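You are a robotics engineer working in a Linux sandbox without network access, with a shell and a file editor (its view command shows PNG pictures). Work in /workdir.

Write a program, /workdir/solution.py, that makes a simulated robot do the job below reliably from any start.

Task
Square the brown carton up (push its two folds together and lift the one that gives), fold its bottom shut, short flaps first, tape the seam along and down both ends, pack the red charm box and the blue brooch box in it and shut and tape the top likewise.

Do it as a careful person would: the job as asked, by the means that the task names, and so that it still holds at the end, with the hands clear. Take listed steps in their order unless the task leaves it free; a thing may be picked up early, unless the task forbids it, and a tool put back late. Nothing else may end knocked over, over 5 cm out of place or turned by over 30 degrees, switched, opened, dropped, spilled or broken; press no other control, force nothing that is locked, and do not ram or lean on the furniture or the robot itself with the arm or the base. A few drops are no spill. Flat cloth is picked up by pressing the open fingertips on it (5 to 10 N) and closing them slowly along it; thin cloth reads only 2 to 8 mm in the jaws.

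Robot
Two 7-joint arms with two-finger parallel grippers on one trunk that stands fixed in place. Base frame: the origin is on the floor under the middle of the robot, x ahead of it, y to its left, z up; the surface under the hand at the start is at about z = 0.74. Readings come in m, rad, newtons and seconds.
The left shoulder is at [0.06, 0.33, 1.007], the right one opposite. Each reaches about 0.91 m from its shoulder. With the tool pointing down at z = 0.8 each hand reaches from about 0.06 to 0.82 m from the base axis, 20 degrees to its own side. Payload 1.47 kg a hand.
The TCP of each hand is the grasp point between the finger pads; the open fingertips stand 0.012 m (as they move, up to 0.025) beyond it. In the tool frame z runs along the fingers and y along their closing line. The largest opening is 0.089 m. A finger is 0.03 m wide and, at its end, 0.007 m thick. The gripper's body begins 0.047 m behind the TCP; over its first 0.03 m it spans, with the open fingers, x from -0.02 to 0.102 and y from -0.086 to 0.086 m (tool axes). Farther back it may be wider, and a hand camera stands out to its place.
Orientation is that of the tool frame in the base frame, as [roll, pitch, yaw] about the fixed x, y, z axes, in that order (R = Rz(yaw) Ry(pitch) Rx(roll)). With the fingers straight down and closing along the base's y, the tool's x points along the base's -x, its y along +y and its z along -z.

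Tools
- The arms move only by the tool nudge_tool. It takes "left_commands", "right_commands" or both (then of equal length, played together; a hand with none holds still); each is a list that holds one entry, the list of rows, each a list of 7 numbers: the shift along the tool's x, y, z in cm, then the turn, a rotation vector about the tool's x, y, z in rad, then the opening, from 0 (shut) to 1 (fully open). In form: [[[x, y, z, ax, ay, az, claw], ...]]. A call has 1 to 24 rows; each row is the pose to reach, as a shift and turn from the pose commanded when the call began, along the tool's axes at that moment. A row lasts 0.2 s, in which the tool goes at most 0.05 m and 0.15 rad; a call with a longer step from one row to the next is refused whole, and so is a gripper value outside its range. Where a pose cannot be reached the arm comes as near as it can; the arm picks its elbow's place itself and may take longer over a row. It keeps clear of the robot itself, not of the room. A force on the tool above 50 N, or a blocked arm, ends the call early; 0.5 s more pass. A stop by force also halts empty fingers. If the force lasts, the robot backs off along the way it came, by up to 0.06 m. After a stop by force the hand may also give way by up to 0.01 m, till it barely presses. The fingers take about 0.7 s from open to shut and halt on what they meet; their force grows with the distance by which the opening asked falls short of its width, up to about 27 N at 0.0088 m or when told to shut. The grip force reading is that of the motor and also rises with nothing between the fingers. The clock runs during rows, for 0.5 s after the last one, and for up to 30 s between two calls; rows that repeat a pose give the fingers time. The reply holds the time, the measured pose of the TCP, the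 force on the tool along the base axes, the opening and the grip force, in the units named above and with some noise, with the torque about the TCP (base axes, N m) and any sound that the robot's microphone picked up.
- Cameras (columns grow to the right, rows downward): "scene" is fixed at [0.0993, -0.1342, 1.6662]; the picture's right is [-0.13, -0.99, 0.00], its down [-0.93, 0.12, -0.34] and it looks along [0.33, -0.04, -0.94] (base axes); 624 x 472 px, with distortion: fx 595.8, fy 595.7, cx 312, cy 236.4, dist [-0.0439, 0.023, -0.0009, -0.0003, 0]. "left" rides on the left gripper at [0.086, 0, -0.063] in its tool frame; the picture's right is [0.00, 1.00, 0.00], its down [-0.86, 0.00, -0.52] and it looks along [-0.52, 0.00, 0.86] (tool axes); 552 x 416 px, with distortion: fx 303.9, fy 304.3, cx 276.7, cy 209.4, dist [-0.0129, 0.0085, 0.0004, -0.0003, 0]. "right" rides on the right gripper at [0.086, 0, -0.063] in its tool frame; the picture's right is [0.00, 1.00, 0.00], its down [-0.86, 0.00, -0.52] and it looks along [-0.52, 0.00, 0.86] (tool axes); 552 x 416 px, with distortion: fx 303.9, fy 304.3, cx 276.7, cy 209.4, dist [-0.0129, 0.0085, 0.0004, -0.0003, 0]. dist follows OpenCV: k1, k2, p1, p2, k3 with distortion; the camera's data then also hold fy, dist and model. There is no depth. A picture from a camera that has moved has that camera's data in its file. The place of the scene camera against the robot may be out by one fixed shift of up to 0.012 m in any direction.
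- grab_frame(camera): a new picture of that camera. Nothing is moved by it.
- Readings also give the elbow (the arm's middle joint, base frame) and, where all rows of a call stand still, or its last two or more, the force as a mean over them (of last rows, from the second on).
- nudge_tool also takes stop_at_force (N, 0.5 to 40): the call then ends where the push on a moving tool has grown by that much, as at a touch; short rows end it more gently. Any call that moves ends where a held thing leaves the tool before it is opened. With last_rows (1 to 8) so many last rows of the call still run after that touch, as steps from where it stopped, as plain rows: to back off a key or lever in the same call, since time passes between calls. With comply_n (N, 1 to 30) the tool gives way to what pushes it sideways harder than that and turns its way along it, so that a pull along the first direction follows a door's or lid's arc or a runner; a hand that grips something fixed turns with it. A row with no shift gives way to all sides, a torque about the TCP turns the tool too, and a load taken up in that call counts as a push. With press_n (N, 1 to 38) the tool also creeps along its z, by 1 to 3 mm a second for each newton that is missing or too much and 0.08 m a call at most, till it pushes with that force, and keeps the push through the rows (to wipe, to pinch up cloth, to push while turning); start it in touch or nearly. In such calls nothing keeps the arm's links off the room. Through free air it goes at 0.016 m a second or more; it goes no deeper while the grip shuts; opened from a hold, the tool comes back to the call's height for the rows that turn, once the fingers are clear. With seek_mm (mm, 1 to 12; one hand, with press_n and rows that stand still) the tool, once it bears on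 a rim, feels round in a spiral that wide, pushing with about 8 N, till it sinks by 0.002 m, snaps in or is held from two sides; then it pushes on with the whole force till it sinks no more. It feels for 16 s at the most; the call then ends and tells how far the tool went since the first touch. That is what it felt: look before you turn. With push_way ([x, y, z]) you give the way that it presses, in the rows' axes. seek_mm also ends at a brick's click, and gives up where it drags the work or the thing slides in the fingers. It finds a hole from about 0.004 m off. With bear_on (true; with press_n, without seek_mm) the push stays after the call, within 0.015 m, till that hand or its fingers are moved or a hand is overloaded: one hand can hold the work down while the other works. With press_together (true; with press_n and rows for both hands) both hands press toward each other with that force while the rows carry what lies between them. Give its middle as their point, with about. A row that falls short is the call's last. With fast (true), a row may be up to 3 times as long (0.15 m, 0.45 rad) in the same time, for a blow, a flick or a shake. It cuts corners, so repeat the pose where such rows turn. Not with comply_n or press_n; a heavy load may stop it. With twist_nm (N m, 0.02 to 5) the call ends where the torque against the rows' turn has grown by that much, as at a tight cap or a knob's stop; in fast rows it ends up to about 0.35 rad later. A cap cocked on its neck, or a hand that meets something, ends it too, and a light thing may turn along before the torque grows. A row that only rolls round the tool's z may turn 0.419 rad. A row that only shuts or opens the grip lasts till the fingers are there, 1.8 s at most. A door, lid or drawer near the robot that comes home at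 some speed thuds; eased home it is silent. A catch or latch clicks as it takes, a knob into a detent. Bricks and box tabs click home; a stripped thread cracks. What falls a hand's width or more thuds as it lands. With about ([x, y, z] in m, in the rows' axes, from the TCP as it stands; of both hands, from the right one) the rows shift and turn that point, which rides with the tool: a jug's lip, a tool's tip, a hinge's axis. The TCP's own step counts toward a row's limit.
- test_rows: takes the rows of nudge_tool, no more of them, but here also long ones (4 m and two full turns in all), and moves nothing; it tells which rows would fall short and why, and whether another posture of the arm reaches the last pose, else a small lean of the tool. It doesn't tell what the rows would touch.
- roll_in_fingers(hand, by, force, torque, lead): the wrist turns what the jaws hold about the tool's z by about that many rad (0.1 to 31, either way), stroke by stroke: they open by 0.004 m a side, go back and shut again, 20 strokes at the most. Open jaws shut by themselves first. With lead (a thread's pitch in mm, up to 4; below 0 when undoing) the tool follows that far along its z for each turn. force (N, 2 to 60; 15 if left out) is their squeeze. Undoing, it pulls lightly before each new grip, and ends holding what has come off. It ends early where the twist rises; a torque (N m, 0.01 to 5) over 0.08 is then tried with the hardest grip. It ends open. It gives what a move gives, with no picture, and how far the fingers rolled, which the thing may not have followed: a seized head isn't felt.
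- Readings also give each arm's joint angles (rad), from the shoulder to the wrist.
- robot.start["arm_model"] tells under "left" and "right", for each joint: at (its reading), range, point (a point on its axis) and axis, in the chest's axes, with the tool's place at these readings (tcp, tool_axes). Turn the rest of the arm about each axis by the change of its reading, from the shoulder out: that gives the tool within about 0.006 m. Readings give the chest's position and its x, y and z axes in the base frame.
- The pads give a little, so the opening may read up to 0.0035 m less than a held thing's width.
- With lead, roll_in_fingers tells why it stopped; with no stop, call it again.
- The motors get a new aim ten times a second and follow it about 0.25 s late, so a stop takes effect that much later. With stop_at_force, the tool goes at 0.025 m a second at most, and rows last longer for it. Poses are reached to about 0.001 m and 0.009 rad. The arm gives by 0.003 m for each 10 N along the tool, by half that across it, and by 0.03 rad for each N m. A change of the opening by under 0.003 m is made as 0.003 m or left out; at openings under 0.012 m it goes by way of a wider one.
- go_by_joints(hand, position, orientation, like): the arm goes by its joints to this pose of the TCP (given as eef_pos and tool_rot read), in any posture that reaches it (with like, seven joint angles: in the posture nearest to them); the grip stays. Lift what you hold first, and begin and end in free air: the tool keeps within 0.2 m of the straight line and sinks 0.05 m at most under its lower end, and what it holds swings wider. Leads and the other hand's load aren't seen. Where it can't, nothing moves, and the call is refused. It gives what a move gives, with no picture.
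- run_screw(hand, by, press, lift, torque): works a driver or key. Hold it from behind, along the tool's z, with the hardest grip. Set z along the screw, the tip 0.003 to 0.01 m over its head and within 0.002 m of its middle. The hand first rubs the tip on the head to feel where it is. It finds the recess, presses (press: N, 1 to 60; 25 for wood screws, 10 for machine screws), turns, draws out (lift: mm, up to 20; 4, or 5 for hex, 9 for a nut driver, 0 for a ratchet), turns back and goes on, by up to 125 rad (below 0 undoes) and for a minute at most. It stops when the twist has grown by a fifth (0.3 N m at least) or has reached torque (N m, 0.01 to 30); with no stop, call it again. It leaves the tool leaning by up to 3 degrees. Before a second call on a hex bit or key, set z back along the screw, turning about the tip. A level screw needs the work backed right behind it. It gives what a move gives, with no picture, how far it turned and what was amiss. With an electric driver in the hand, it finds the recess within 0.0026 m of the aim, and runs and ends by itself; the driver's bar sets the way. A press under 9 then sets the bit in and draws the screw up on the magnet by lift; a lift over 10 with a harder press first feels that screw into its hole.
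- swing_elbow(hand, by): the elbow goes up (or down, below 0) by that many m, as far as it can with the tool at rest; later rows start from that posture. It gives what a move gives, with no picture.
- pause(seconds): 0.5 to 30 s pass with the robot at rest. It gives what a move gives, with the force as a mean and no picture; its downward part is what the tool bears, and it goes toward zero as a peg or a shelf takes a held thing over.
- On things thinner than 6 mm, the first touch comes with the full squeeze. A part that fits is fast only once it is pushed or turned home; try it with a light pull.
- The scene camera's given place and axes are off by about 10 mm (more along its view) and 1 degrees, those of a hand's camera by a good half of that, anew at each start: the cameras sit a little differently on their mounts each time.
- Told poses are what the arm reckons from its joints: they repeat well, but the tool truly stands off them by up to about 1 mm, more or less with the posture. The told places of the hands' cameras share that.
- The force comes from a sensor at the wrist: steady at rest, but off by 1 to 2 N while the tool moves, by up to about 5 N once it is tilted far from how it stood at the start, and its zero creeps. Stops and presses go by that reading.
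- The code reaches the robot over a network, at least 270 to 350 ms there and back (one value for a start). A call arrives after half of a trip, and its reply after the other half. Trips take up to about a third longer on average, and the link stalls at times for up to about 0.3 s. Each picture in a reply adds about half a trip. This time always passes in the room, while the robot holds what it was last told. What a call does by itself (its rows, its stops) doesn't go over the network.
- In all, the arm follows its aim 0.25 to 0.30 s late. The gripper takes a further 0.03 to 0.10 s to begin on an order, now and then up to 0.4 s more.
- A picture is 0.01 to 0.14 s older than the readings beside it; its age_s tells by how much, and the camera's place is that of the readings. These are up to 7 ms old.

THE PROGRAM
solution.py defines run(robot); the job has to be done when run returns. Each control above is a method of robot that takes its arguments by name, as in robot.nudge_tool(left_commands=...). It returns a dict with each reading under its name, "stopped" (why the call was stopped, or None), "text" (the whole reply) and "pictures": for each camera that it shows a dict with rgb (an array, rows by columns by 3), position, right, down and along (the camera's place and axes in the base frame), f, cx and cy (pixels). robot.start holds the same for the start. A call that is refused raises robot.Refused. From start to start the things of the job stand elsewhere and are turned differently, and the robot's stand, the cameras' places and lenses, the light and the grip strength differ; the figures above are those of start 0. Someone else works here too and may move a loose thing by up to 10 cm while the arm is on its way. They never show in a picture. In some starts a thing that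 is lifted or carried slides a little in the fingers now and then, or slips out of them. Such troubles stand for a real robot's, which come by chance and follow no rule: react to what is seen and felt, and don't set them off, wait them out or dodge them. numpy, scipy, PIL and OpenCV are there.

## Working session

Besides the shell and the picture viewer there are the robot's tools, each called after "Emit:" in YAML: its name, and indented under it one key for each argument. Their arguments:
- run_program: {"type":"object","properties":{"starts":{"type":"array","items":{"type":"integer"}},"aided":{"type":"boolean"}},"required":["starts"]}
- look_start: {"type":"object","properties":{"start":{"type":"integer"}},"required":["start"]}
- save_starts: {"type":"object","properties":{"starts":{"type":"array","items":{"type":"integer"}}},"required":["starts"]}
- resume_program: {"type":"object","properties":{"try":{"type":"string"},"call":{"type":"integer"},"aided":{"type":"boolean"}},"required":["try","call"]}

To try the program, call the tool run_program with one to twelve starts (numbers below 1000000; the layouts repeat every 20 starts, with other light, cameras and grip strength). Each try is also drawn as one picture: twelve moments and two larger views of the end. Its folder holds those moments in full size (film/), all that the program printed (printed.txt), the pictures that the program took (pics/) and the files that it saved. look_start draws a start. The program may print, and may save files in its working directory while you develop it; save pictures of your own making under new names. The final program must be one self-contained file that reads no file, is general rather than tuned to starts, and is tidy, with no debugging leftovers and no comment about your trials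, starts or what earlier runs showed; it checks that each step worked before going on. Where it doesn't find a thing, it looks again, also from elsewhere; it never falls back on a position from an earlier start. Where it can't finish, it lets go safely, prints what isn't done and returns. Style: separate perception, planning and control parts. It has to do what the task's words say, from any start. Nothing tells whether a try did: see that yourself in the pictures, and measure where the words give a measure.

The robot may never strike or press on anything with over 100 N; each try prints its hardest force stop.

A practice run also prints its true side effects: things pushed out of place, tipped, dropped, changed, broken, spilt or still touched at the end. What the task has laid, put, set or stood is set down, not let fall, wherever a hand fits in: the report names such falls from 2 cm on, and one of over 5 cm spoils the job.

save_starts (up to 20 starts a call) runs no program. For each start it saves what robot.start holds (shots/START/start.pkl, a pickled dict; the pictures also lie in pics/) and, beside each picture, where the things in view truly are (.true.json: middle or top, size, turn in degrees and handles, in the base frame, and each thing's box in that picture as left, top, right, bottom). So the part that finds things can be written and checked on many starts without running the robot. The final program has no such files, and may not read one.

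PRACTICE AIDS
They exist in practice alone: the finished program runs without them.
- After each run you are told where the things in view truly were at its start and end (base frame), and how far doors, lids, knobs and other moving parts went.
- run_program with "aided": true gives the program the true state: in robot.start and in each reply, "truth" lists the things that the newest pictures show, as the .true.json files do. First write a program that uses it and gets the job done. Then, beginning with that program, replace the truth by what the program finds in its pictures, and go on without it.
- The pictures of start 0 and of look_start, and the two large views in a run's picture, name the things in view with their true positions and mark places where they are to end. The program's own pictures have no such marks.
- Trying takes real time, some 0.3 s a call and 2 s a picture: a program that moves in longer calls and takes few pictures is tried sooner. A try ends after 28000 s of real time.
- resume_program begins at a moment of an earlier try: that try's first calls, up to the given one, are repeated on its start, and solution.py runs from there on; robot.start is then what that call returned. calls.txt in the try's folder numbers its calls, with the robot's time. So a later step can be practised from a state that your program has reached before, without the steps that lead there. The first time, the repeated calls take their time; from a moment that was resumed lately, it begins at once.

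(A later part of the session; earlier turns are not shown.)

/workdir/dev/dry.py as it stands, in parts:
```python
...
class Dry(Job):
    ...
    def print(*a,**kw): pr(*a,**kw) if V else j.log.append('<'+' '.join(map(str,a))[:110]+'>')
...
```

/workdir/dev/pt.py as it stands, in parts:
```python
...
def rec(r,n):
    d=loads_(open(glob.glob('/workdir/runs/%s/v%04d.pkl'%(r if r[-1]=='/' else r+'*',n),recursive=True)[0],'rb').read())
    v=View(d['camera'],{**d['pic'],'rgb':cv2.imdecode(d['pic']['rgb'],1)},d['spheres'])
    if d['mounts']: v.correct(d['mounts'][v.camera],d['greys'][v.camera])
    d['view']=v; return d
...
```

```bash
cd /workdir && cat src/60_tactics.py dev/harness.py dev/mk.py
```

```text
# ======================================================================================
# Planning: who does what, and where the carton is to stand for it
# ======================================================================================

OVERFOLD, SHORT_FOLD = 138, 135
SHORT_REST, LONG_REST = 70, 48
EASY, HARD = 0.9, 2.5
STATIONS = 600
BOTH_WAYS = (1, -1)
PINCHES = tuple(itertools.product((45, 55), (-20, 0, 20)))


class Plan(NamedTuple):
    """skill gives the skill for the thing as it is seen last; tracks tells each hand's part in it."""
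    skill: Callable
    tracks: dict
    goal: Thing = None

    @property
    def cost(self):
        return max(track.cost for track in self.tracks.values())

    def paths(self, thing):
        skill = self.skill(thing)
        return {side: skill(*track.choice) for side, track in self.tracks.items()}


def worst(plans):
    return max(plan.cost for plan in plans) if plans and None not in plans else np.inf


def cheapest(plans):
    return min(filter(None, plans), key=lambda plan: plan.cost, default=None)


def gun_load(grasp):
    return np.c_[grasp.inverse().points(Gun.SPHERES[:, :3]), Gun.SPHERES[:, 3]]


def box_load(box, grasp):
    centres = np.linspace(-1, 1, 4)[:, None] * X * (box.half[0] - box.half[1] / 2)
    return np.c_[grasp.inverse().points(centres), np.full(4, norm(box.half[1:]))]


class Tactics:
    """Each method returns None where there is no way."""

    def __init__(self, planner, world):
        self.planner, self.world = planner, world

    def two_handed(self, carton, skill, variants, goal=None):
        work = carton.blocks() + (goal.blocks() if goal else [])
        tracks = self.planner.pair(skill(carton), list(variants), self.world.blocks("carton"), work)
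        return tracks and Plan(skill, tracks, goal)

    def one_handed(self, thing, skill, choices, goal=None, sides=SIDES, **options):
        found = [Plan(skill, {side: track}, goal) for side in sides for track in self.planner.tracks(
            side, skill(thing), list(choices), self.world.blocks(thing.name), thing.blocks(), **options)[:1]]
        return cheapest(found)

    def passes(self, course, margin=0.008):
        """Whether the carton keeps clear of everything on a course, or at least comes no nearer."""
        room = self.world.room(np.array([carton.skin() for carton in course]), "carton")
        return room.min() > min(margin, room[0] - 0.002)

    def slides(self, start, goal):
        level = glide(start, goal, 0).inverse()
        return [replace(start, pose=glide(start, goal, t).carry(level.carry(start.pose))) for t in np.linspace(0, 1, 7)]

    def drag(self, carton, goal):
        if not self.passes(self.slides(carton, goal)):
            return None
        spots = ((0.15, 0.0), (0.14, 0.095), (0.14, -0.095))
        plans = [self.two_handed(carton, lambda seen: partial(dragging, seen, goal),
                                 itertools.product([spot], (0, 20), (0, 90, -90)), goal) for spot in spots]
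        return cheapest(plans)

    def square(self, carton, deepest=OVERFOLD):
        if self.world.room(carton.opened(deepest + 4).skin(), "carton") < 0.004:
            return None
        return self.two_handed(carton, lambda seen: partial(squaring, seen, deepest), [(1,), (-1,)])

    def tip(self, carton, axis, sense, goal):
        swing = wrap(bearing(goal.pose.R[:, axis]) - bearing(carton.pose.R[:, axis]))
        course = partial(quarter_turn, axis=axis, sense=sense, spot=goal.pose.p, swing=swing)
        if abs(swing) > 80 or not self.passes(course(carton)):
            return None
        return self.two_handed(carton, lambda seen: partial(tipping, course(seen), axis, sense), PINCHES, goal)

    def carry(self, carton, goal, lift):
        if not self.passes(self.slides(carton, goal)):
            return None
        return self.one_handed(carton, lambda seen: partial(carrying, seen, goal, lift),
                               list(itertools.product(BOTH_WAYS, BOTH_WAYS)), goal)

    def fold_short(self, carton, deepest=SHORT_FOLD):
        return self.two_handed(carton, lambda seen: partial(short_folding, seen, deepest), [()])

    def fold_long(self, carton):
        lead = np.diff(carton.long_flaps)[0] * carton.upper_end
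        return cheapest(self.two_handed(carton, lambda seen, first=first: partial(long_folding, seen, first), [()])
                        for first in BOTH_WAYS if first * lead > -20)

    def tape(self, carton, grasp=GUN_GRASP):
        """The gun's plan, and those of the hand that holds the carton ahead of the gun and behind it."""
        blocks, work = self.world.blocks("carton", "tape gun"), carton.blocks()
        helps = ((shutting, ("hover", "near", "stick", "rise"), [(camera, *way) for camera in BOTH_WAYS for way in ((0, 0), (-15, 0), (15, 25), (-15, -25))]),
                 (steadying, ("corner", "down", "cut", "leave"), list(itertools.product(BOTH_WAYS, (20, 45), (0, 70, 135)))))

        @cache
        def holds(index, direction):
            skill, _, variants = helps[index]
            return self.planner.tracks("left", partial(skill, carton), [(direction, *v) for v in variants], blocks, work)

        best = None
        for gun in self.planner.tracks("right", partial(taping, carton, grasp), [(1,), (-1,)], blocks, work,
                                       gun_load(grasp), seeds=24)[:14]:
            if best and gun.cost > worst(best) - 0.15:
                break
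            plans = [Plan(lambda seen: partial(taping, seen, grasp), {"right": gun})]
            for index, (skill, stages, _) in enumerate(helps):
                hold = next((t for t in holds(index, *gun.choice)[:40] if gun.gap_during(stages, t) > 0.006), None)
                if hold is None:
                    break
                plans.append(Plan(partial(partial, skill), {"left": hold}))
            if len(plans) == 3 and worst(plans) < worst(best):
                best = plans
        return best

    def take_gun(self, gun, grasp=GUN_GRASP):
        return self.one_handed(gun, lambda seen: partial(gun_handling, seen), [(grasp,)], sides=["right"], seeds=60)

    def put_back(self, thing, side, grasp, open_grip):
        return self.one_handed(thing, lambda seen: partial(putting_back, seen), [(grasp, open_grip)], sides=[side], seeds=60)

    def take_box(self, box):
        return self.one_handed(box, lambda seen: partial(box_taking, seen), [(1,), (-1,)], seeds=8)

    def pack(self, carton, box, grasp, side, ways):
        return self.one_handed(carton, lambda seen: partial(packing, seen, box, grasp), ways, sides=[side], seeds=8)

    def out_of_the_way(self, box, side):
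        """The box at a place further from the middle of the table, where a hand can put it and take it again."""
        def remoteness(there):
            return there.blocks()[0].distance(self.world.middle)

        def free(there):
            corners = there.blocks()[0].corners()
            rim = (corners[:, None] + corners).reshape(-1, 3) / 2
            return table.inset(corners).min() > 0.015 and self.world.room(rim, box.name) > 0.035

        table = self.world.table
        spots = table.pose.points(level_grid(np.arange(0.06, 0.45, 0.03), np.arange(0.05, table.width, 0.02), 0.0))
        places = [box.placed(spot, bearing(table.pose.R[:, 0]) + by) for spot in spots.reshape(-1, 3) for by in (0, 180)]
        places = sorted((there for there in places if remoteness(there) > remoteness(box) + 0.03), key=remoteness)
        return next((there for there in filter(free, reversed(places))
                     if worst([self.put_back(there, side, box_grasp(box), 1.0), self.take_box(there)]) < EASY), None)

    def given(self, thing):
        return Tactics(self.planner, self.world.having(thing))

    def for_taping(self, carton):
        """All that shutting and taping the carton takes where it stands."""
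        plans = self.tape(carton.folded(90, LONG_REST))
        return plans and [*plans, self.fold_long(carton), self.given(carton).take_gun(self.world.things["tape gun"])]

    def for_packing(self, carton):
        """All that packing the carton and folding its short flaps takes where it stands; the boxes' plans come first."""
        boxes, fold = self.world.boxes, self.fold_short(carton)
        takes = [fold and self.given(carton).take_box(box) for box in boxes]
        if None in takes:
            return None
        ways = [[self.pack(carton, box, box_grasp(box), *take.tracks, [way]) for box, take in zip(boxes, takes)]
                for way in itertools.product(BOTH_WAYS, BOTH_WAYS)]
        return [*min(ways, key=worst), *takes, fold]

    def stations(self, carton, yaws, overhang=-0.008, margin=0.02):
        """The carton at some of the places and turns where it stands on the table, clear of everything."""
        table, level = self.world.table, level_frame(carton, 0.0)
        skin = level.inverse().points(carton.skin()[::2])
        spots = table.pose.points(level_grid(np.arange(0.08, 0.3, 0.015), np.arange(0.2, table.width - 0.2, 0.015), 0.0))
        spots, found = spots.reshape(-1, 1, 3), []
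        for yaw in yaws:
            points = spots + skin @ turn(UP, yaw).T
            feet = points[:, skin[:, 2] < TABLE + 0.012]
            good = (self.world.room(points, "carton") > margin) & (table.inset(feet).min(1) > -overhang)
            found += [(spot[0], yaw) for spot in spots[good]]
        return [carton.placed(*found[index]) for index in self.planner.random.permutation(len(found))[:STATIONS]]

    def best_move(self, carton, stations, need, move, enough=8):
        """The plan that brings the carton to a station where what it needs next is easiest done.

        need gives the plans for that at a station. Stations are tried in turn, then round the best one.
        """
        rated = {}

        def rate(index):
            cost = worst(need(stations[index]))
            plan = cost < np.inf and move(stations[index])
            effort = max(plan.cost, 0.6) + carton.distance(stations[index]) if plan else np.inf
            rated[index] = cost + 0.5 * effort, plan

        def ranked():
            return sorted((index for index in rated if rated[index][1]), key=lambda index: rated[index][0])

        def with_errors(index):
            errors = ((0.006, 0.005, 2.5), (-0.006, 0.005, -2.5), (0.0, -0.007, 0.0))
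            return rated[index][0] + np.mean([min(3.0, worst(need(stations[index].moved(*e)))) for e in errors])

        for index in range(len(stations)):
            rate(index)
            if len(ranked()) >= enough:
                break
        if not ranked():
            return None
        best = stations[ranked()[0]]
        for index in sorted(set(range(len(stations))) - set(rated), key=lambda i: best.distance(stations[i]))[:2 * enough]:
            rate(index)
        return rated[min(ranked()[:4], key=with_errors)][1]

    def drag_to_square(self, carton):
        """A slide to where the flat carton can be squared up, or else to where such a slide can begin."""
        def onward(there):
            return [next(filter(None, (self.drag(there, goal) for goal in sorted(goals, key=there.distance)[:8])), None)]

        yaws = [yaw for yaw in np.r_[-130:-49:5, 50:131:5] if abs(wrap(yaw - carton.yaw)) < 125]
        goals, slide = self.stations(carton, yaws, 0.06, 0.012), partial(self.drag, carton)
        plan = self.best_move(carton, goals, lambda there: [self.square(there)], slide, 16)
        goals = [] if plan else list(filter(self.square, goals))
        if goals:
            return self.best_move(carton, self.stations(carton, carton.yaw + np.arange(-60, 61, 10), 0.13), onward, slide)
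        return plan

    def carry_for(self, carton, need, lift):
        stations = self.stations(carton, carton.yaw + np.arange(-120, 121, 8))
        return self.best_move(carton, stations, need, lambda there: self.carry(carton, there, lift))

    def tips(self, carton, end):
        """The quarter turns that bring an end nearer to being up: axis, sense and the carton after it."""
        turns = [(axis, sense, carton.tipped(carton.pose.R[:, axis], 90 * sense).settled())
                 for axis in (0, 1) for sense in BOTH_WAYS if abs(carton.pose.R[2, axis]) < 0.5]
        return [turned for turned in turns if turned[2].upper_end * end > carton.upper_end * end]

    def tip_toward(self, carton, end, need):
        """A quarter turn toward having an end up, or else a swing on the table that makes one possible."""
        def onward(there):
            if there.upper_end == end:
                return need(there)
            return [cheapest(self.tip(there, *turned) for turned in self.tips(there, end))]

        def swings(axis):
            return np.arange(-30, 31, 10) - wrap(bearing(carton.pose.R[:, axis]) + 90, 180)

        def search(axis, sense, tipped):
            if abs(swings(axis).mean()) > 62 or not self.planner.pair(
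                    partial(tipping, [carton] * 2, axis, sense), list(PINCHES), self.world.blocks("carton")):
                return None
            return self.best_move(carton, self.stations(tipped, tipped.yaw + swings(axis)), onward,
                                  partial(self.tip, carton, axis, sense), 5)

        return (cheapest(search(*turned) for turned in self.tips(carton, end))
                or cheapest(search(axis, 0, carton) for axis in {turned[0] for turned in self.tips(carton, end)}))




# ---------------- dev harness ----------------
import pickle,base64,io,time,traceback,zlib
np.set_printoptions(precision=3,suppress=True,linewidth=200)
G_=globals()
class Pk_(pickle.Pickler):
    def persistent_id(s,o):
        n=getattr(o,'__name__',None)
        return n if isinstance(n,str) and callable(o) and G_.get(n) is o and getattr(o,'__module__','')==G_['Pose'].__module__ else None
class Un_(pickle.Unpickler):
    def persistent_load(s,n): return G_[n]
def dumps_(o): b=io.BytesIO(); Pk_(b).dump(o); return b.getvalue()
def loads_(b): return Un_(io.BytesIO(b)).load()
class Proxy_:
    def __init__(s,r,n,extra): s.r=r; s.n=n; s.start={**extra,**r.start}; s.Refused=r.Refused; s.T={}; s.last=s.start; s.live={}
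    def __getattr__(s,k):
        def f(**a):
            s.n+=1
            try: rep=getattr(s.r,k)(**a)
            except s.Refused as e:
                print('   #%d REFUSED'%s.n,k,str(e)[:80],*([a['hand'],vec(*s.last[a['hand']+'_joint angles']),vec(*a['like']),'other',vec(*s.last[other(a['hand'])+'_joint angles'])] if k=='go_by_joints' else [])); raise
            s.last={**s.last,**rep}
            t=rep.get('truth') or []; s.live={x['name']:x for x in (t['things'] if isinstance(t,dict) else t)}; s.T.update(s.live)
            h=[l for l in rep['text'].split('\n') if l.startswith('heard')]
            if rep['stopped'] or (h and 'rip' not in h[0]): print('   #%d %s'%(s.n,k),(rep['stopped'] or '')[:70],*h)
            return rep
        return f
def angles_(T):
    g=lambda n:'%.0f'%T['brown carton '+n]['now'] if 'brown carton '+n in T else '?'
    fl=[','.join(g('%s %s flap'%(w,e)) for w in ('left','right','front','back')).replace('-0','0') for e in ('bottom','top')]
    c=T.get('brown carton',{'centre':[0,0]})['centre']
    return 'sk%s %s @%.0f,%.0f'%(g('left wall'),' '.join(e+f for e,f in zip('BT',fl) if set(f)-set('01,?')),c[0]*1000,c[1]*1000)
def err_(th,T):
    n={'carton':'brown carton','red box':'red charm box','blue box':'blue brooch box','tape gun':'red tape gun'}[th.name]
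    if n not in T: return '?'
    c=vec(*T[n]['centre'])
    if th.name=='carton':
        w=th.panels()[[6,9]].mean(1); p=w[norm(w-c).argmin()]; dy=wrap(th.yaw-T[n]['yaw'],90)
    elif th.name=='tape gun': p=th.middle; dy=wrap(th.yaw-T[n]['yaw'])
    else: p=th.pose.p; dy=wrap(th.yaw-T[n]['yaw']+90,180)
    return '%.0f,%.0f,%.0f/%.1f'%(*(p-c)*1000,dy)
def desc_(c): return '%.0f,%.0f,%.0f sk%.0f %s'%(*c.pose.p[:2]*1000,c.yaw,c.skew,','.join('%.0f'%a for a in c.flaps[c.upper_end]) if c.upper_end else '')
def save_(job,k):
    if not job.world: return
    s=dict(k=k,n=job.hands.robot.n,job={a:getattr(job,a) for a in vars(job) if a not in('hands','planner','eyes','mover','worker','views','approach')},
           hands={a:getattr(job.hands,a) for a in('aim','load')},eyes={a:getattr(job.eyes,a) for a in('mounts','greys')},
           mover={a:getattr(job.mover,a) for a in('allowed','standing_by')},random=job.planner.random,
           extra={a:job.hands.robot.start[a] for a in('arm_model','chest position','chest axes')})
    open('state_%02d.pkl'%k,'wb').write(dumps_(s))
def spy_(job,R):
    view0=job.hands.view; log=[]
    def view(camera,pic):
        hulls=[job.hands.arms[s].hull(job.hands.joints(s),hand_spheres(job.hands.pose(s).grip)) for s in SIDES]
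        d={**pic,'rgb':cv2.imencode('.png',np.asarray(pic['rgb'],np.uint8))[1]}
        rec=dict(n=R.n,camera=camera,pic=d,spheres=np.concatenate([np.c_[c,r] for c,r in hulls]),T=dict(R.live),world=job.world,held=job.held,tools={s:job.hands.pose(s) for s in SIDES},mounts=job.eyes.mounts,greys=job.eyes.greys)
        open('v%04d.pkl'%R.n,'wb').write(dumps_(rec)); return view0(camera,pic)
    job.hands.view=view
    def wrapg(name,fmt):
        f=G_[name]
        def g(*a,**k):
            r=f(*a,**k); m=fmt(r,*a,**k)
            if m: print('   #%d'%R.n,m)
            return r
        G_[name]=g
    def seen(r,*a,**k):
        if r.thing.name=='carton': return 'see %s s%.2f err %s | %s'%(desc_(r.thing),r.support,err_(r.thing,R.T),angles_(R.T) if R.T else '')
        if r.support<ENOUGH_SUPPORT[r.thing.name]+0.1 or r.thing.distance(a[2][0])>0.006: return 'see %s s%.2f err %s'%(r.thing.name,r.support,err_(r.thing,R.T))
    wrapg('follow_up',seen)
    wrapg('refine_held',lambda r,v,th,pinch:'held %s s%.2f d %s %s err %s'%(th.name,r.support,(th.pose.inverse().carry(r.thing.pose).p*1000).round(0),np.degrees(to_rotvec(th.pose.R.T@r.thing.pose.R)).round(1),err_(r.thing,R.T)))
    ap=job.approach
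    def approach(name,planning):
        t0=time.time(); plan,paths=ap(name,planning); th=job.world.things[name]
        print('   #%d at %s cost %.2f %s err %s %s'%(R.n,name,plan.cost,{s[0]:t.choice for s,t in plan.tracks.items() if len(str(t.choice))<50},err_(th,R.T),'-> '+desc_(plan.goal) if plan.goal else '')); return plan,paths
    job.approach=approach
    if VERB_:
        pl=job.worker.play
        def play(paths,*st,**k):
            if len(st)>1 and any(x+'*' in VERB_ for x in st):
                for x in st: play(paths,x,**k)
                return
            if st[0]+'*' in VERB_:
                for i in range(len(next(iter(paths.values()))[st[0]])): play({s:{st[0]+'.':[p[st[0]][i]]} for s,p in paths.items()},st[0]+'.',**k)
                return
            try: return pl(paths,*st,**k)
            finally:
                H=job.hands
                if st[-1] in VERB_ or st[-1][-1]==".": print('     #%d %s'%(R.n,st[-1]),*('%s F%s e%s o%.1f'%(s[0],H.force(s).round(1),((H.pose(s).p-H.aim[s].p)*1000).round(0),H.opening(s)*1000) for s in paths),angles_(R.T) if R.T else '')
        job.worker.play=play
def run(robot):
    import builtins
    def print_(*a):
        with open('log.txt','a') as f: builtins.print(*a,file=f)
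        if str(a[0])[:4] in('Coul','Not ','FAIL','end '): builtins.print(' '.join(map(str,a))[:600 if a[0][:4]=='FAIL' else 130])
    G_['print']=print_
    S=loads_(zlib.decompress(base64.b64decode(STATE_))) if STATE_ else None
    R=Proxy_(robot,S['n'] if S else 0,S['extra'] if S else {}); job=Job(R); k0=0
    if S:
        k0=S['k']; vars(job).update(S['job']); vars(job.hands).update(S['hands']); vars(job.eyes).update(S['eyes']); vars(job.mover).update(S['mover']); job.planner.random=S['random']; job.adopt(job.world)
    spy_(job,R); t0=time.time()
    if 'PRE_' in G_: PRE_(job,R)
    if 'EXP_' in G_: return EXP_(job,R)
    for k,(name,step) in enumerate(job.steps()):
        if k<k0: continue
        if k: save_(job,k)
        if k>=END_: break
        print('[%d] %s #%d t=%.0f real %.0f cpu %.0f'%(k,name,R.n,job.hands.reading['clock'],time.time()-t0,time.process_time()))
        try:
            if hasattr(job,'attempt') and RETRY_:
                if not job.attempt(name,step): break
            else: step()
        except Exception as e:
            print('FAIL #%d'%R.n,repr(e) if isinstance(e,Setback) else traceback.format_exc()[-900:]); break
    else: save_(job,17)
    print('end #%d t=%.0f real %.0f'%(R.n,job.hands.reading['clock'],time.time()-t0))
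# usage: mk.py [from=run:k] [end=k] [verb=a,b] [exp=file] [retry=1]
import sys,glob,base64,zlib,pickletools
a=dict(x.split('=') for x in sys.argv[1:]); st=''
src=''.join(open(f).read() for f in sorted(glob.glob('/workdir/src/[1-8]*.py')))+open('/workdir/dev/harness.py').read()
if 'from' in a:
    r,k=a['from'].split(':'); d=sorted(glob.glob('/workdir/runs/%s*'%r))[0]; b=open(glob.glob(d+'/**/state_%02d.pkl'%int(k),recursive=True)[0],'rb').read(); st=base64.b64encode(zlib.compress(b)).decode()
    g={'__name__':'__main__'}; exec(src,g); print('resume',d.split('/')[-1],'call',g['loads_'](b)['n'])
src+='STATE_=%r\nEND_=%s\nVERB_=%r\nRETRY_=%s\n'%(st,a.get('end',99),a['verb'].split(',') if 'verb' in a else [],a.get('retry',0))
if 'exp' in a: src+=open(a['exp']).read()
open('/workdir/solution.py','w').write(src); compile(src,'s','exec')
```

```bash
cd /workdir && cat dev/unroll.py dev/pt.py dev/ed.py; ls runs/047_start12 | head -20; grep -n -i "stick\|onto\|climb\|meet\|snap\|cut\|== " runs/047_start12/log.txt | head -70
```

```text
# python3 dev/unroll.py RUNDIR... : best-view unrolled picture of bottom and top tape
exec(open('/workdir/dev/pt.py').read())
s=np.arange(-0.195,0.195,0.001); y=np.arange(-0.06,0.06,0.001); L=HALF_LENGTH+BOARD; h=LONG_HINGE+BOARD
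def unroll(v,c,end):
    P=np.stack(np.broadcast_arrays(np.clip(s,-L,L)[None]-y[:,None]*cos(c.skew),y[:,None],end*(h-np.maximum(np.abs(s)-L,0))[None]),-1)
    N=np.where((np.abs(s)>L)[:,None],np.sign(s)[:,None]*X,end*UP)@c.pose.R.T; P=c.pose.points(P)
    face=(unit(v.pose.p-P)*N).sum(-1); px=v.project(P)
    return v.sample(v.rgb,px),norm(v.sample(v.tint,px)-v.grey),face*v.sample(v.clear,px)
ims=[]
for r in sys.argv[1:]:
    r=r.rstrip('/').split('/')[-1]; log=open('/workdir/runs/%s/log.txt'%r).read().split('\n')
    def step(k): return next((int(l.split('#')[1].split()[0]) for l in log if l.startswith('[%d]'%k)),None)
    sees=[int(l.split('#')[1].split()[0]) for l in log if ' see ' in l and ' sk' in l]; o=[]
    for end,a,b in ((BOTTOM,step(7),step(13) or 9999),(TOP,step(16),9999)):
        im=np.zeros((len(y),len(s),3),np.uint8); T=np.zeros(im.shape[:2]); best=[0.1]*3
        for n in [n for n in sees if a and a<=n<=b]:
            ds=[rec(r+'/',k) for k in (n-2,n-1,n) if os.path.exists('/workdir/runs/%s/v%04d.pkl'%(r,k))]
            c=refine([d['view'] for d in ds],ds[0]['world'].things['carton']).thing
            for d in ds:
                i,t,f=unroll(d['view'],c,end)
                for k,m in enumerate((s<-L,np.abs(s)<=L,s>L)):
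                    if f[:,m].mean()>best[k]: best[k]=f[:,m].mean(); im[:,m]=i[:,m]; T[:,m]=t[:,m]
        def centre(a,b):
            p=T[:,(s>a)&(s<b)].mean(1); k=p>(np.percentile(p,15)+np.percentile(p,85))/2; return '%.0f'%(y[k].mean()*1000) if k.any() else '-'
        def tail(w):
            p=(T[np.abs(y)<0.012].mean(0)-T[np.abs(y)>0.048].mean(0))[s*w>L][::w]; return '%d'%(np.flatnonzero(p>np.median(p[8:30])/2).max()+1) if p.max()>0.1 else '-'
        o.append('centre %s,%s tails %s,%s'%(centre(-0.09,-0.05),centre(0.05,0.09),tail(-1),tail(1)))
        im=np.pad(im,((0,4),(0,4),(0,0))); cv2.putText(im,r.split('start')[1]+('B','','T')[end+1],(92,16),0,0.5,(0,0,255),1); ims.append(im)
    print(r,' | '.join(o))
show(ims,4)
exec(open('/workdir/dev/ld.py').read()); exec(open('/workdir/dev/harness.py').read().split('def run(robot)')[0])
def state(r,k): return loads_(open(glob.glob('/workdir/runs/%s/state_%02d.pkl'%(r if r[-1]=='/' else r+'*',k),recursive=True)[0],'rb').read())
def rec(r,n):
    d=loads_(open(glob.glob('/workdir/runs/%s/v%04d.pkl'%(r if r[-1]=='/' else r+'*',n),recursive=True)[0],'rb').read())
    v=View(d['camera'],{**d['pic'],'rgb':cv2.imdecode(d['pic']['rgb'],1)},d['spheres'])
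    if d['mounts']: v.correct(d['mounts'][v.camera],d['greys'][v.camera])
    d['view']=v; return d
def draw(v,*things,col=(0,255,0)):
    im=v.rgb.copy()
    for th in things:
        S=th.solids(); V=np.concatenate([s.vertices for s in S]); a,b,sh,n,c=outline(v,S)
        for p in v.project(V[a]*(1-sh)+V[b]*sh): cv2.circle(im,(int(p[0]+.5),int(p[1]+.5)),1,col,-1)
    return im
def sub(f,a,b):
    f='/workdir/'+f; s=open(f).read(); assert s.count(a)==1,(f,a[:60],s.count(a)); open(f,'w').write(s.replace(a,b))
def between(f,a,b,new):
    f='/workdir/'+f; s=open(f).read(); i=s.index(a); j=s.index(b,i+1) if b else len(s); open(f,'w').write(s[:i]+new+s[j:])
calls.txt
film
film.png
log.txt
pics
printed.txt
solution.py
state_01.pkl
state_02.pkl
state_03.pkl
state_04.pkl
state_05.pkl
state_06.pkl
state_07.pkl
state_08.pkl
state_09.pkl
state_10.pkl
state_11.pkl
state_12.pkl
state_13.pkl
39:     #271 stick r F[ 3.8  2.2 -3.1] e[1. 1. 0.] o22.0 sk87 B90,90,90,88 @361,-104
40:     #276 onto r F[2.4 1.1 0.8] e[1. 1. 2.] o22.0 sk87 B90,90,90,89 @361,-104
43:     #297 meet r F[-0.1 -3.6 -2.6] e[-1. -3.  1.] o22.0 sk87 B90,90,90,90 @363,-106
94:     #568 stick r F[ 2.8  3.3 -3. ] e[0. 2. 2.] o22.0 sk87 B90,90,90,90 T90,90,90,88 @333,-118
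95:     #571 onto r F[ 1.2  0.2 -3.3] e[-0. -0.  0.] o22.0 sk87 B90,90,90,90 T90,90,90,89 @333,-118
98:     #592 meet r F[-0.9 -5.  -1.9] e[-1. -2.  1.] o22.0 sk87 B90,90,90,90 T90,90,90,90 @334,-117
```

```bash
cd /workdir && export OMP_NUM_THREADS=1 OPENBLAS_NUM_THREADS=1 && sed -n 30,50p runs/047_start12/log.txt; for s in 1 3 4; do echo == $s; grep -n "stick\|onto\|meet\|snap\|held tape\|Could" runs/047_start$s/log.txt; done; cat > /tmp/a.py <<'E'
exec(open('/workdir/dev/pt.py').read())
import glob
f=sorted(glob.glob('/workdir/runs/047_start12/v0*.pkl'))
print([int(x[-8:-4]) for x in f])
d=rec('047_start12/',int(f[-1][-8:-4]))
for k,v in d['T'].items(): print(k,str(v)[:200])
E
python3 /tmp/a.py; cat dev/ld.py
```

```text
   #236 see 416,-159,-133 sk87 90,90,47,48 s0.92 err 2,1,1/0.6 | sk87 B89,89,52,46 @361,-104
   #236 see red box s0.81 err 5,1,0/-1.3
[5] take the tape gun #236 t=451 real 645 cpu 29
   #243 at tape gun cost 1.55 {} err 2,0,0/1.1 
   #246 held tape gun s0.56 d [1. 2. 5.] [ 0.1 -2.5  0.4] err 3,2,-2/0.3
     #247 lift r F[ 1.9  1.4 -4.9] e[-0.  1. -0.] o22.0 sk87 B89,89,52,46 @361,-104
[6] tape the bottom #247 t=472 real 672 cpu 29
   #248 REFUSED go_by_joints it found no way there; nothing moved right [-0.159  0.091 -0.721  2.824 -1.136 -0.702  0.358] [-0.109 -0.092 -0.444  2.414 -0.724 -0.061  0.53 ] other [ 0.293 -0.625  0.119  2.093  0.199  1.328  1.923]
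   #261 held tape gun s0.70 d [ 1.  2. -6.] [0.2 1.2 0.4] err 0,2,-3/-17.4
     #271 stick r F[ 3.8  2.2 -3.1] e[1. 1. 0.] o22.0 sk87 B90,90,90,88 @361,-104
     #276 onto r F[2.4 1.1 0.8] e[1. 1. 2.] o22.0 sk87 B90,90,90,89 @361,-104
     #278 start r F[2.  1.2 5. ] e[ 0. -0.  3.] o22.0 sk87 B90,90,90,90 @362,-105
     #285 along r F[ 2.5 -0.3  1.6] e[-0. -1.  1.] o22.0 sk87 B90,90,90,90 @362,-104
     #297 meet r F[-0.1 -3.6 -2.6] e[-1. -3.  1.] o22.0 sk87 B90,90,90,90 @363,-106
   #308 see 419,-160,-132 sk87 90,90,89,90 s0.94 err 3,-1,1/-0.3 | sk87 B90,90,90,90 @362,-105
[7] put the tape gun back #308 t=581 real 891 cpu 30
   #311 REFUSED go_by_joints it found no way there; nothing moved right [-0.152 -0.061 -0.431  2.569 -0.775  0.049  0.506] [-0.334  0.046 -0.614  2.869 -1.187 -0.695  0.325] other [ 0.304 -0.627  0.113  2.094  0.194  1.323  1.927]
   #316 held tape gun s0.53 d [ 3.  2. -3.] [-0.1 -0.4  0.4] err 3,2,-2/0.4
   #319 nudge_tool stopped in row 14 (right hand): the force on the tool changed by as mu
   #328 see 419,-159,-132 sk87 90,90,90,90 s0.92 err 2,-0,1/-0.0 | sk87 B90,90,90,90 @362,-105
[8] turn its top up #328 t=616 real 939 cpu 31
== 1
34:   #240 held tape gun s0.49 d [2. 3. 5.] [ 0.  -2.5  0.7] err 1,2,-1/0.7
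37:   #252 held tape gun s0.53 d [ 4.  4. -7.] [0.2 0.7 0.8] err 2,1,-1/-23.3
38:     #261 stick r F[ 2.6 -1.7 -3.9] e[ 1. -2.  1.] o22.0 sk88 B90,90,89,90 @532,-125
39:     #266 onto r F[ 1.1 -0.6  1.1] e[-0.  0.  3.] o22.0 sk88 B90,90,90,90 @532,-125
42:     #288 meet r F[-3.3  0.1 -3.4] e[-2.  0.  0.] o22.0 sk88 B90,90,90,90 @535,-126
45:   #307 held tape gun s0.53 d [ 3.  3. -6.] [-0.   0.7  0.7] err 1,2,-2/0.7
90:   #535 held tape gun s0.49 d [2. 3. 6.] [ 0.1 -3.   0.6] err 1,2,-2/0.7
93:   #547 held tape gun s0.55 d [ 3.  3. -5.] [0.2 0.4 0.7] err 3,1,-1/-24.7
94:     #558 stick r F[ 4.2 -2.5 -4.3] e[ 2. -2.  2.] o22.0 sk88 B90,90,90,90 T90,90,90,90 @590,-116
95:     #561 onto r F[ 2.  -1.5 -0.5] e[-0. -1.  2.] o22.0 sk88 B90,90,90,90 T90,90,90,90 @590,-116
99:Could not tape the top yet: the left arm did not get through: it found no way there; nothing moved
100:   #573 go_by_joints  heard: snap
102:   #584 held tape gun s0.55 d [ 3.  4. -5.] [0.3 0.4 1. ] err 3,1,-1/-24.6
103:     #593 stick r F[ 4.6 -2.5 -4.5] e[ 2. -2.  1.] o22.0 sk88 B90,90,90,90 T90,90,90,90 @590,-116
104:     #596 onto r F[ 1.6 -1.3  0. ] e[-0. -0.  2.] o22.0 sk88 B90,90,90,90 T90,90,90,90 @590,-116
108:     #620 meet r F[-2.6 -0.6 -3.4] e[-2.  2. -0.] o22.0 sk88 B90,90,90,90 T90,90,90,90 @591,-116
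111:   #639 held tape gun s0.51 d [ 2.  2. -4.] [ 0.  -0.1  0.4] err 1,2,-1/0.6
== 3
34:   #239 held tape gun s0.45 d [2. 2. 1.] [ 0.1 -1.6  0.6] err 2,1,-3/0.8
37:   #248 held tape gun s0.61 d [ 3.  4. -5.] [0.2 0.2 0.9] err 2,3,-0/-2.5
38:     #259 stick r F[ 3.5  1.  -4.4] e[ 2. -0.  2.] o21.9 sk87 B90,90,89,90 @521,-319
39:     #262 onto r F[0.2 0.5 3.6] e[ 0. -0.  4.] o21.9 sk87 B90,90,90,90 @521,-320
43:Could not tape the bottom yet: the left arm did not get through: it found no way there; nothing moved
44:   #272 go_by_joints  heard: snap
46:   #283 held tape gun s0.63 d [ 3.  4. -7.] [0.3 0.9 1. ] err 1,3,-1/-5.5
47:     #293 stick r F[ 3.6  0.7 -4.7] e[ 2. -0.  1.] o21.9 sk89 B90,90,90,90 @521,-321
48:     #296 onto r F[0.3 0.4 2. ] e[ 0. -0.  4.] o21.9 sk89 B90,90,90,90 T0,0,1,-1 @521,-322
51:     #315 meet r F[-4.4 -0.5 -3.5] e[ 0. -0.  1.] o21.9 sk89 B90,90,90,90 T0,0,1,-1 @521,-322
52:   #316 nudge_tool  heard: snap
56:   #332 held tape gun s0.49 d [ 4.  4. -5.] [-0.  -0.1  1. ] err 2,1,-3/1.1
85:Could not pack the blue box yet: an arm fell short of its aim
102:   #574 held tape gun s0.45 d [3. 3. 1.] [ 0.  -1.7  0.6] err 1,1,-3/0.8
105:   #584 held tape gun s0.56 d [ 4.  4. -4.] [ 0.2 -0.4  0.9] err 4,1,-1/-8.5
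106:     #595 stick r F[ 3.1 -0.8 -3.8] e[ 2. -2.  1.] o21.9 sk89 B90,90,90,90 T90,90,90,90 @585,-129
107:     #600 onto r F[0.8 0.2 2.1] e[-0.  0.  3.] o21.9 sk89 B90,90,90,90 T90,90,90,90 @585,-129
110:     #623 meet r F[-3.6  1.8 -3.1] e[-1.  2. -1.] o21.9 sk89 B90,90,90,90 T90,90,90,90 @587,-130
114:   #645 held tape gun s0.42 d [ 5.  4. -8.] [-0.   0.7  0.9] err 2,1,-3/1.2
== 4
35:   #267 held tape gun s0.46 d [-0. -2.  8.] [ 0.3 -2.9 -0.5] err -0,-1,2/0.1
38:   #277 held tape gun s0.51 d [-0. -2. -7.] [ 0.2  2.4 -0.4] err -2,-1,1/-9.6
39:     #287 stick r F[ 6.  -2.7 -3.8] e[ 1. -1.  1.] o22.0 sk88 B90,90,90,90 @603,3
40:     #291 onto r F[ 5.2 -2.5  2.7] e[ 0. -1.  4.] o22.0 sk88 B90,90,90,90 @603,3
43:     #311 meet r F[ 0.2 -0.8 -3.3] e[-2.  1.  0.] o22.0 sk88 B90,90,90,90 @603,2
46:   #329 held tape gun s0.49 d [ -2.  -2. -22.] [-0.   5.9 -0.4] err -2,-1,3/0.2
88:   #532 held tape gun s0.45 d [ 1. -2.  9.] [ 0.3 -3.  -0.4] err -0,-1,1/-0.4
91:   #541 held tape gun s0.47 d [  4.  -2. -11.] [ 0.1  3.6 -0.4] err -2,-2,1/-1.5
92:     #550 stick r F[ 6.4 -1.5 -4. ] e[ 2. -1.  1.] o22.0 sk88 B90,90,90,90 T90,90,90,90 @551,175
93:     #553 onto r F[ 4.5 -1.9  2.6] e[-0. -0.  3.] o22.0 sk88 B90,90,90,90 T90,90,90,90 @551,175
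96:     #572 meet r F[ 0.1 -2.2 -2.5] e[-2.  2. -1.] o22.0 sk88 B90,90,90,90 T90,90,90,90 @552,175
100:   #592 held tape gun s0.41 d [ 5. -1. -4.] [0.1 0.7 0. ] err 1,-1,2/0.2
[18, 22, 27, 31, 36, 42, 46, 50, 53, 54, 55, 61, 62, 63, 80, 81, 82, 89, 90, 91, 109, 110, 111, 119, 120, 121, 139, 140, 141, 149, 150, 151, 165, 166, 167, 173, 174, 175, 186, 187, 188, 193, 194, 205, 206, 207, 216, 217, 218, 234, 235, 236, 241, 242, 246, 259, 260, 261, 306, 307, 308, 316, 326, 327, 328, 335, 336, 337, 352, 353, 354, 361, 362, 363, 376, 377, 378, 381, 382, 392, 393, 394, 399, 400, 405, 406, 407, 412, 413, 417, 423, 424, 426, 434, 435, 436, 440, 441, 445, 449, 450, 452, 461, 462, 463, 472, 473, 474, 488, 489, 490, 493, 494, 505, 506, 507, 515, 516, 517, 533, 534, 535, 540, 541, 545, 556, 557, 558, 603, 604, 605, 610, 620, 621, 622]
brown carton {'name': 'brown carton', 'centre': [0.334, -0.117, 0.792], 'size': [0.21, 0.101, 0.004], 'yaw': 56.0, 'tilt': 90, 'foot_top_z': [0.742, 0.843]}
brown carton right top flap {'name': 'brown carton right top flap', 'centre': [0.44, -0.102, 0.839], 'handles': [[0.424, -0.127, 0.839]], 'moves': 'turns', 'axis': [0.85, -0.53, 0.0], 'pivot': [0.46, -0.069, 0.839], 'now': 90.0,
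red tape gun {'name': 'red tape gun', 'centre': [0.452, -0.467, 0.769], 'size': [0.307, 0.125, 0.058], 'yaw': 1.0, 'tilt': 0, 'foot_top_z': [0.74, 0.798], 'handles': [[0.359, -0.486, 0.769]]}
brown carton front top flap {'name': 'brown carton front top flap', 'centre': [0.366, -0.138, 0.843], 'handles': [[0.39, -0.155, 0.843]], 'moves': 'turns', 'axis': [0.57, 0.83, 0.0], 'pivot': [0.334, -0.117, 0.843], 'now': 90.3,
brown carton left top flap {'name': 'brown carton left top flap', 'centre': [0.36, -0.213, 0.839], 'handles': [[0.375, -0.188, 0.839]], 'moves': 'turns', 'axis': [-0.85, 0.53, 0.0], 'pivot': [0.339, -0.246, 0.839], 'now': 90.0,
import sys,pickle,time,glob,json,os
exec(''.join(open(f).read() for f in sorted(glob.glob('/workdir/src/[1-8]*.py'))))
np.set_printoptions(precision=3,suppress=True,linewidth=200)
SURV=sorted(glob.glob('/workdir/runs/03[012]_start*/survey.pkl'),key=lambda f:int(f.split('start')[1].split('/')[0]))
def start(s): return pickle.load(open('/workdir/shots/%d/start.pkl'%s,'rb'))
def shot_truth(s):
    T={}
    for f in glob.glob('/workdir/shots/%d/pics/*.true.json'%s):
        d=json.load(open(f)); T.update({t['name']:t for t in (d['things'] if isinstance(d,dict) else d)})
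    return T
def survey(f,cal=True):
    s=int(f.split('start')[1].split('/')[0]); data,T=pickle.load(open(f,'rb')); T={**shot_truth(s),**T}
    views=[View(*d) for d in data]
    if cal:
        c=f[:-4]+'_cal.pkl'
        if not os.path.exists(c): pickle.dump({k:tuple(v) for k,v in calibrate(views).items()},open(c,'wb'))
        fx={k:Pose(*v) for k,v in pickle.load(open(c,'rb')).items()}
        for c in fx:
            own=[v for v in views if v.camera==c]
            for v in own: v.correct(fx[c],(0,0))
            g=table_tint(own)
            for v in own: v.correct(fx[c],g)
    return s,views,T
def show(ims,cols=3,scale=1,name='a'):
    w=max(i.shape[1] for i in ims); h=max(i.shape[0] for i in ims); ims=[np.pad(i,((0,h-i.shape[0]),(0,w-i.shape[1]),(0,0))) for i in ims]
    ims+=[ims[0]*0]*(-len(ims)%cols); o=np.vstack([np.hstack(ims[k:k+cols]) for k in range(0,len(ims),cols)])
    cv2.imwrite('/workdir/view/%s.png'%name,cv2.resize(o[:,:,::-1],None,fx=scale,fy=scale,interpolation=cv2.INTER_AREA))
class Fake:
    def __init__(s,st): s.start=st
```

```bash
cd /workdir && cat src/25_things.py | sed -n 150,316p
```

```text
    @property
    def upper_end(self):
        """Which end is up, or 0 while it lies on a wall."""
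        return int(np.round(self.pose.R[2, 2]))

    @property
    def yaw(self):
        axes = self.pose.R
        return bearing(axes[:, 0] if abs(axes[2, 0]) < 0.7 else axes[:, 1])

    @property
    def short_flaps(self):
        return self.flaps[self.upper_end][:2]

    @property
    def long_flaps(self):
        return self.flaps[self.upper_end][2:]

    @property
    def floor_height(self):
        return self.pose.p[2] - SHORT_HINGE

    @property
    def lid_height(self):
        return self.pose.p[2] + LONG_HINGE + BOARD

    def panels(self):
        """Corners of the four walls and the eight flaps."""
        along, across = vec(1, 0, 0), vec(cos(self.skew), -sin(self.skew), 0)
        panels = []
        for index, (middle, edge, hinge) in enumerate(((-along * HALF_LENGTH, across * HALF_WIDTH, SHORT_HINGE),
                                                       (along * HALF_LENGTH, -across * HALF_WIDTH, SHORT_HINGE),
                                                       (across * HALF_WIDTH, along * HALF_LENGTH, LONG_HINGE),
                                                       (-across * HALF_WIDTH, -along * HALF_LENGTH, LONG_HINGE))):
            out = unit(np.cross(edge, UP))
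            panels.append(middle + out * BOARD / 2 + CUBE @ np.array([edge, out * BOARD / 2, UP * hinge]))
            for end, angles in self.flaps.items():
                tipward = end * UP * cos(angles[index]) - out * sin(angles[index])
                face = end * UP * sin(angles[index]) + out * cos(angles[index])
                halves = np.array([edge - unit(edge) * 0.002, face * BOARD / 2, tipward * FLAP / 2])
                panels.append(middle + end * UP * hinge + halves[1] + halves[2] + CUBE @ halves)
        return self.pose.points(np.array(panels))

    def skin(self):
        """Points all over its panels."""
        a, b = np.meshgrid(np.linspace(0, 1, 6), np.linspace(0, 1, 3))
        corners = self.panels()[:, None, :, :]
        first = corners[..., 0, :]
        return (first + a.reshape(-1, 1) * (corners[..., 4, :] - first)
                + b.reshape(-1, 1) * (corners[..., 1, :] - first)).reshape(-1, 3)

    def settled(self):
        """The same, resting on the table with the face that is lowest."""
        normals = np.array([Y, UP, vec(sin(self.skew), cos(self.skew), 0)]) @ self.pose.R.T
        upward = max([*normals, *-normals], key=lambda normal: normal[2])
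        level = replace(self, pose=Pose(self.pose.p, swing_onto(upward, UP) @ self.pose.R))
        return replace(level, pose=level.pose.shifted(UP * (TABLE - level.panels()[..., 2].min())))

    def opened(self, skew):
        """The same at another skew, with the wall that it lies on where it is."""
        by = self.pose.R[:, 0] * HALF_WIDTH * (cos(skew) - cos(self.skew))
        return replace(self, skew=skew, pose=self.pose.shifted(by)).settled()

    def folded(self, short=None, long=None):
        """The same with the upper end's short or long flaps at an angle."""
        angles = self.flaps[self.upper_end].copy()
        for which, angle in ((slice(0, 2), short), (slice(2, 4), long)):
            if angle is not None:
                angles[which] = angle
        return replace(self, flaps={**self.flaps, self.upper_end: angles})

    def sealed(self):
        return replace(self.folded(90, 90), taped=(*self.taped, self.upper_end))

    def tipped(self, axis, by):
        """The same, turned about a level axis, with its lowest point on the table."""
        turned = replace(self, pose=Pose(self.pose.p, turn(axis, by) @ self.pose.R))
        return replace(turned, pose=turned.pose.shifted(UP * (TABLE - turned.panels()[..., 2].min())))

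    def level_box(self):
        """Its bounds about its middle, in level axes that turn with its yaw."""
        level = Pose(at_height(self.pose.p, 0), turn(UP, self.yaw))
        corners = level.inverse().points(self.panels().reshape(-1, 3))
        return corners.min(0), corners.max(0), level

    def blocks(self):
        return [Block.between(*self.level_box())]

    def solids(self):
        return [Solid(corners, "tan") for corners in self.panels()]

    def marks(self):
        low, high, _ = self.level_box()
        middle, half = (low + high)[:2] / 2, (high - low)[:2] / 2
        top = high[2]
        if self.upper_end:
            top = self.lid_height if self.long_flaps.min() > 30 else top - 0.005
        return [Mark("tan", top, middle + rectangle(*half - 0.008)[np.abs(rectangle(1, 1)[:, 1]) > 0.6], 0.6),
                Mark("tan", TABLE + 0.007, middle + rectangle(*half - 0.008), 0.4),
                Mark("tan", top, middle + rectangle(*half + 0.012), -0.6)]

    def varied(self, x):
        carton = replace(self.moved(*x[:3]), skew=self.skew + x[3])
        if self.upper_end:
            return replace(carton, flaps={**self.flaps, self.upper_end: self.flaps[self.upper_end] + x[4:]})
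        return carton.settled()

    def doubts(self):
        flaps = []
        if self.upper_end:
            covered = self.long_flaps.max() > 30
            flaps = np.repeat((0.01 if covered else 4.0, 0.01 if self.upper_end in self.taped else 4.0), 2)
        return np.r_[super().doubts(), 0.01 if self.skew < 5 else 1.0 if self.taped else 4.0, flaps]


class Table(NamedTuple):
    """x runs from the near edge away from the robot, y from the right edge to the left."""
    pose: Pose
    width: float

    def inset(self, points):
        """How far inside the top's outline points are."""
        x, y, _ = np.moveaxis(self.pose.inverse().points(points), -1, 0)
        return np.minimum.reduce([x, TABLE_DEPTH - x, y, self.width - y])


ROBOT_STAND = [Block.between((-0.3, -0.6, 0.0), (0.17, 0.6, TABLE)), Block.between((-0.3, -0.12, 0.0), (-0.04, 0.12, 2.0))]


UNSEEN_ROOM = ROBOT_STAND + [Block.between((0.2, -1.2, 0.0), (1.3, 1.2, 0.86)),
                             Block.between((0.57, -1.2, 0.0), (1.3, 1.2, 1.03))]


class World:
    """The table, what stands around it, and by name the things that lie on it."""

    def __init__(self, table, leaflet):
        self.table, self.things = table, {}
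        wall = (TABLE_DEPTH, -2, 0), (2, 2, 3)
        next_table = (-0.15, -2, 0), (1, -0.09, TABLE + 0.06)
        next_leaflet = (0.36, -2, 0), (1, -0.13, TABLE + 0.3)
        self.fixtures = ROBOT_STAND + leaflet + [Block.between(*span, table.pose) for span in (wall, next_table, next_leaflet)]

    def having(self, thing):
        """The same world with a thing at another place."""
        world = copy(self)
        world.things = {**self.things, thing.name: thing}
        return world

    @property
    def middle(self):
        """The middle of the free part of the table."""
        return self.table.pose.points(vec(0.2, self.table.width / 2, TABLE))

    @property
    def boxes(self):
        return [thing for thing in self.things.values() if isinstance(thing, Box)]

    def blocks(self, *but):
        return self.fixtures + [block for name, thing in self.things.items() if name not in but for block in thing.blocks()]

    def room(self, points, *but):
        """How far clouds of points are from the nearest obstacle."""
        return np.minimum.reduce([block.distance(points).min(-1) for block in self.blocks(*but)])
```

```bash
cd /workdir && export OMP_NUM_THREADS=1 OPENBLAS_NUM_THREADS=1 && python3 dev/unroll.py runs/047_*; sed -n 262,305p runs/047_start12/calls.txt | cut -c1-150
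```

```text
047_start1 centre 2,2 tails 61,58 | centre 3,3 tails -,86
047_start12 centre 2,2 tails -,63 | centre 1,1 tails 65,86
047_start3 centre -2,-1 tails 87,62 | centre 1,1 tails -,86
047_start4 centre 0,-1 tails -,59 | centre -1,-1 tails 53,-
262 495.0 s pause
263 499.1 s nudge_tool
264 500.2 s nudge_tool
265 501.3 s nudge_tool
266 502.4 s nudge_tool
267 503.6 s nudge_tool
268 506.6 s nudge_tool
269 508.0 s pause
270 509.6 s nudge_tool
271 510.7 s nudge_tool
272 511.9 s nudge_tool
273 514.8 s nudge_tool
274 516.1 s pause
275 517.7 s nudge_tool
276 518.9 s nudge_tool
277 522.0 s nudge_tool
278 524.3 s nudge_tool
279 526.4 s go_by_joints
280 528.3 s go_by_joints
281 530.1 s go_by_joints
282 532.1 s go_by_joints
283 537.9 s nudge_tool
284 540.8 s nudge_tool
285 542.6 s nudge_tool
286 544.5 s go_by_joints
287 546.7 s go_by_joints
288 548.6 s go_by_joints
289 549.7 s nudge_tool
290 551.1 s pause
291 554.0 s nudge_tool
292 555.2 s nudge_tool
293 556.3 s nudge_tool
294 559.5 s nudge_tool
295 560.9 s pause
296 562.1 s nudge_tool
297 565.7 s nudge_tool
298 569.4 s nudge_tool
299 571.3 s nudge_tool
300 573.4 s go_by_joints
301 575.5 s go_by_joints
302 577.4 s go_by_joints
303 579.1 s nudge_tool
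304 581.1 s go_by_joints
305 581.5 s grab_frame
```

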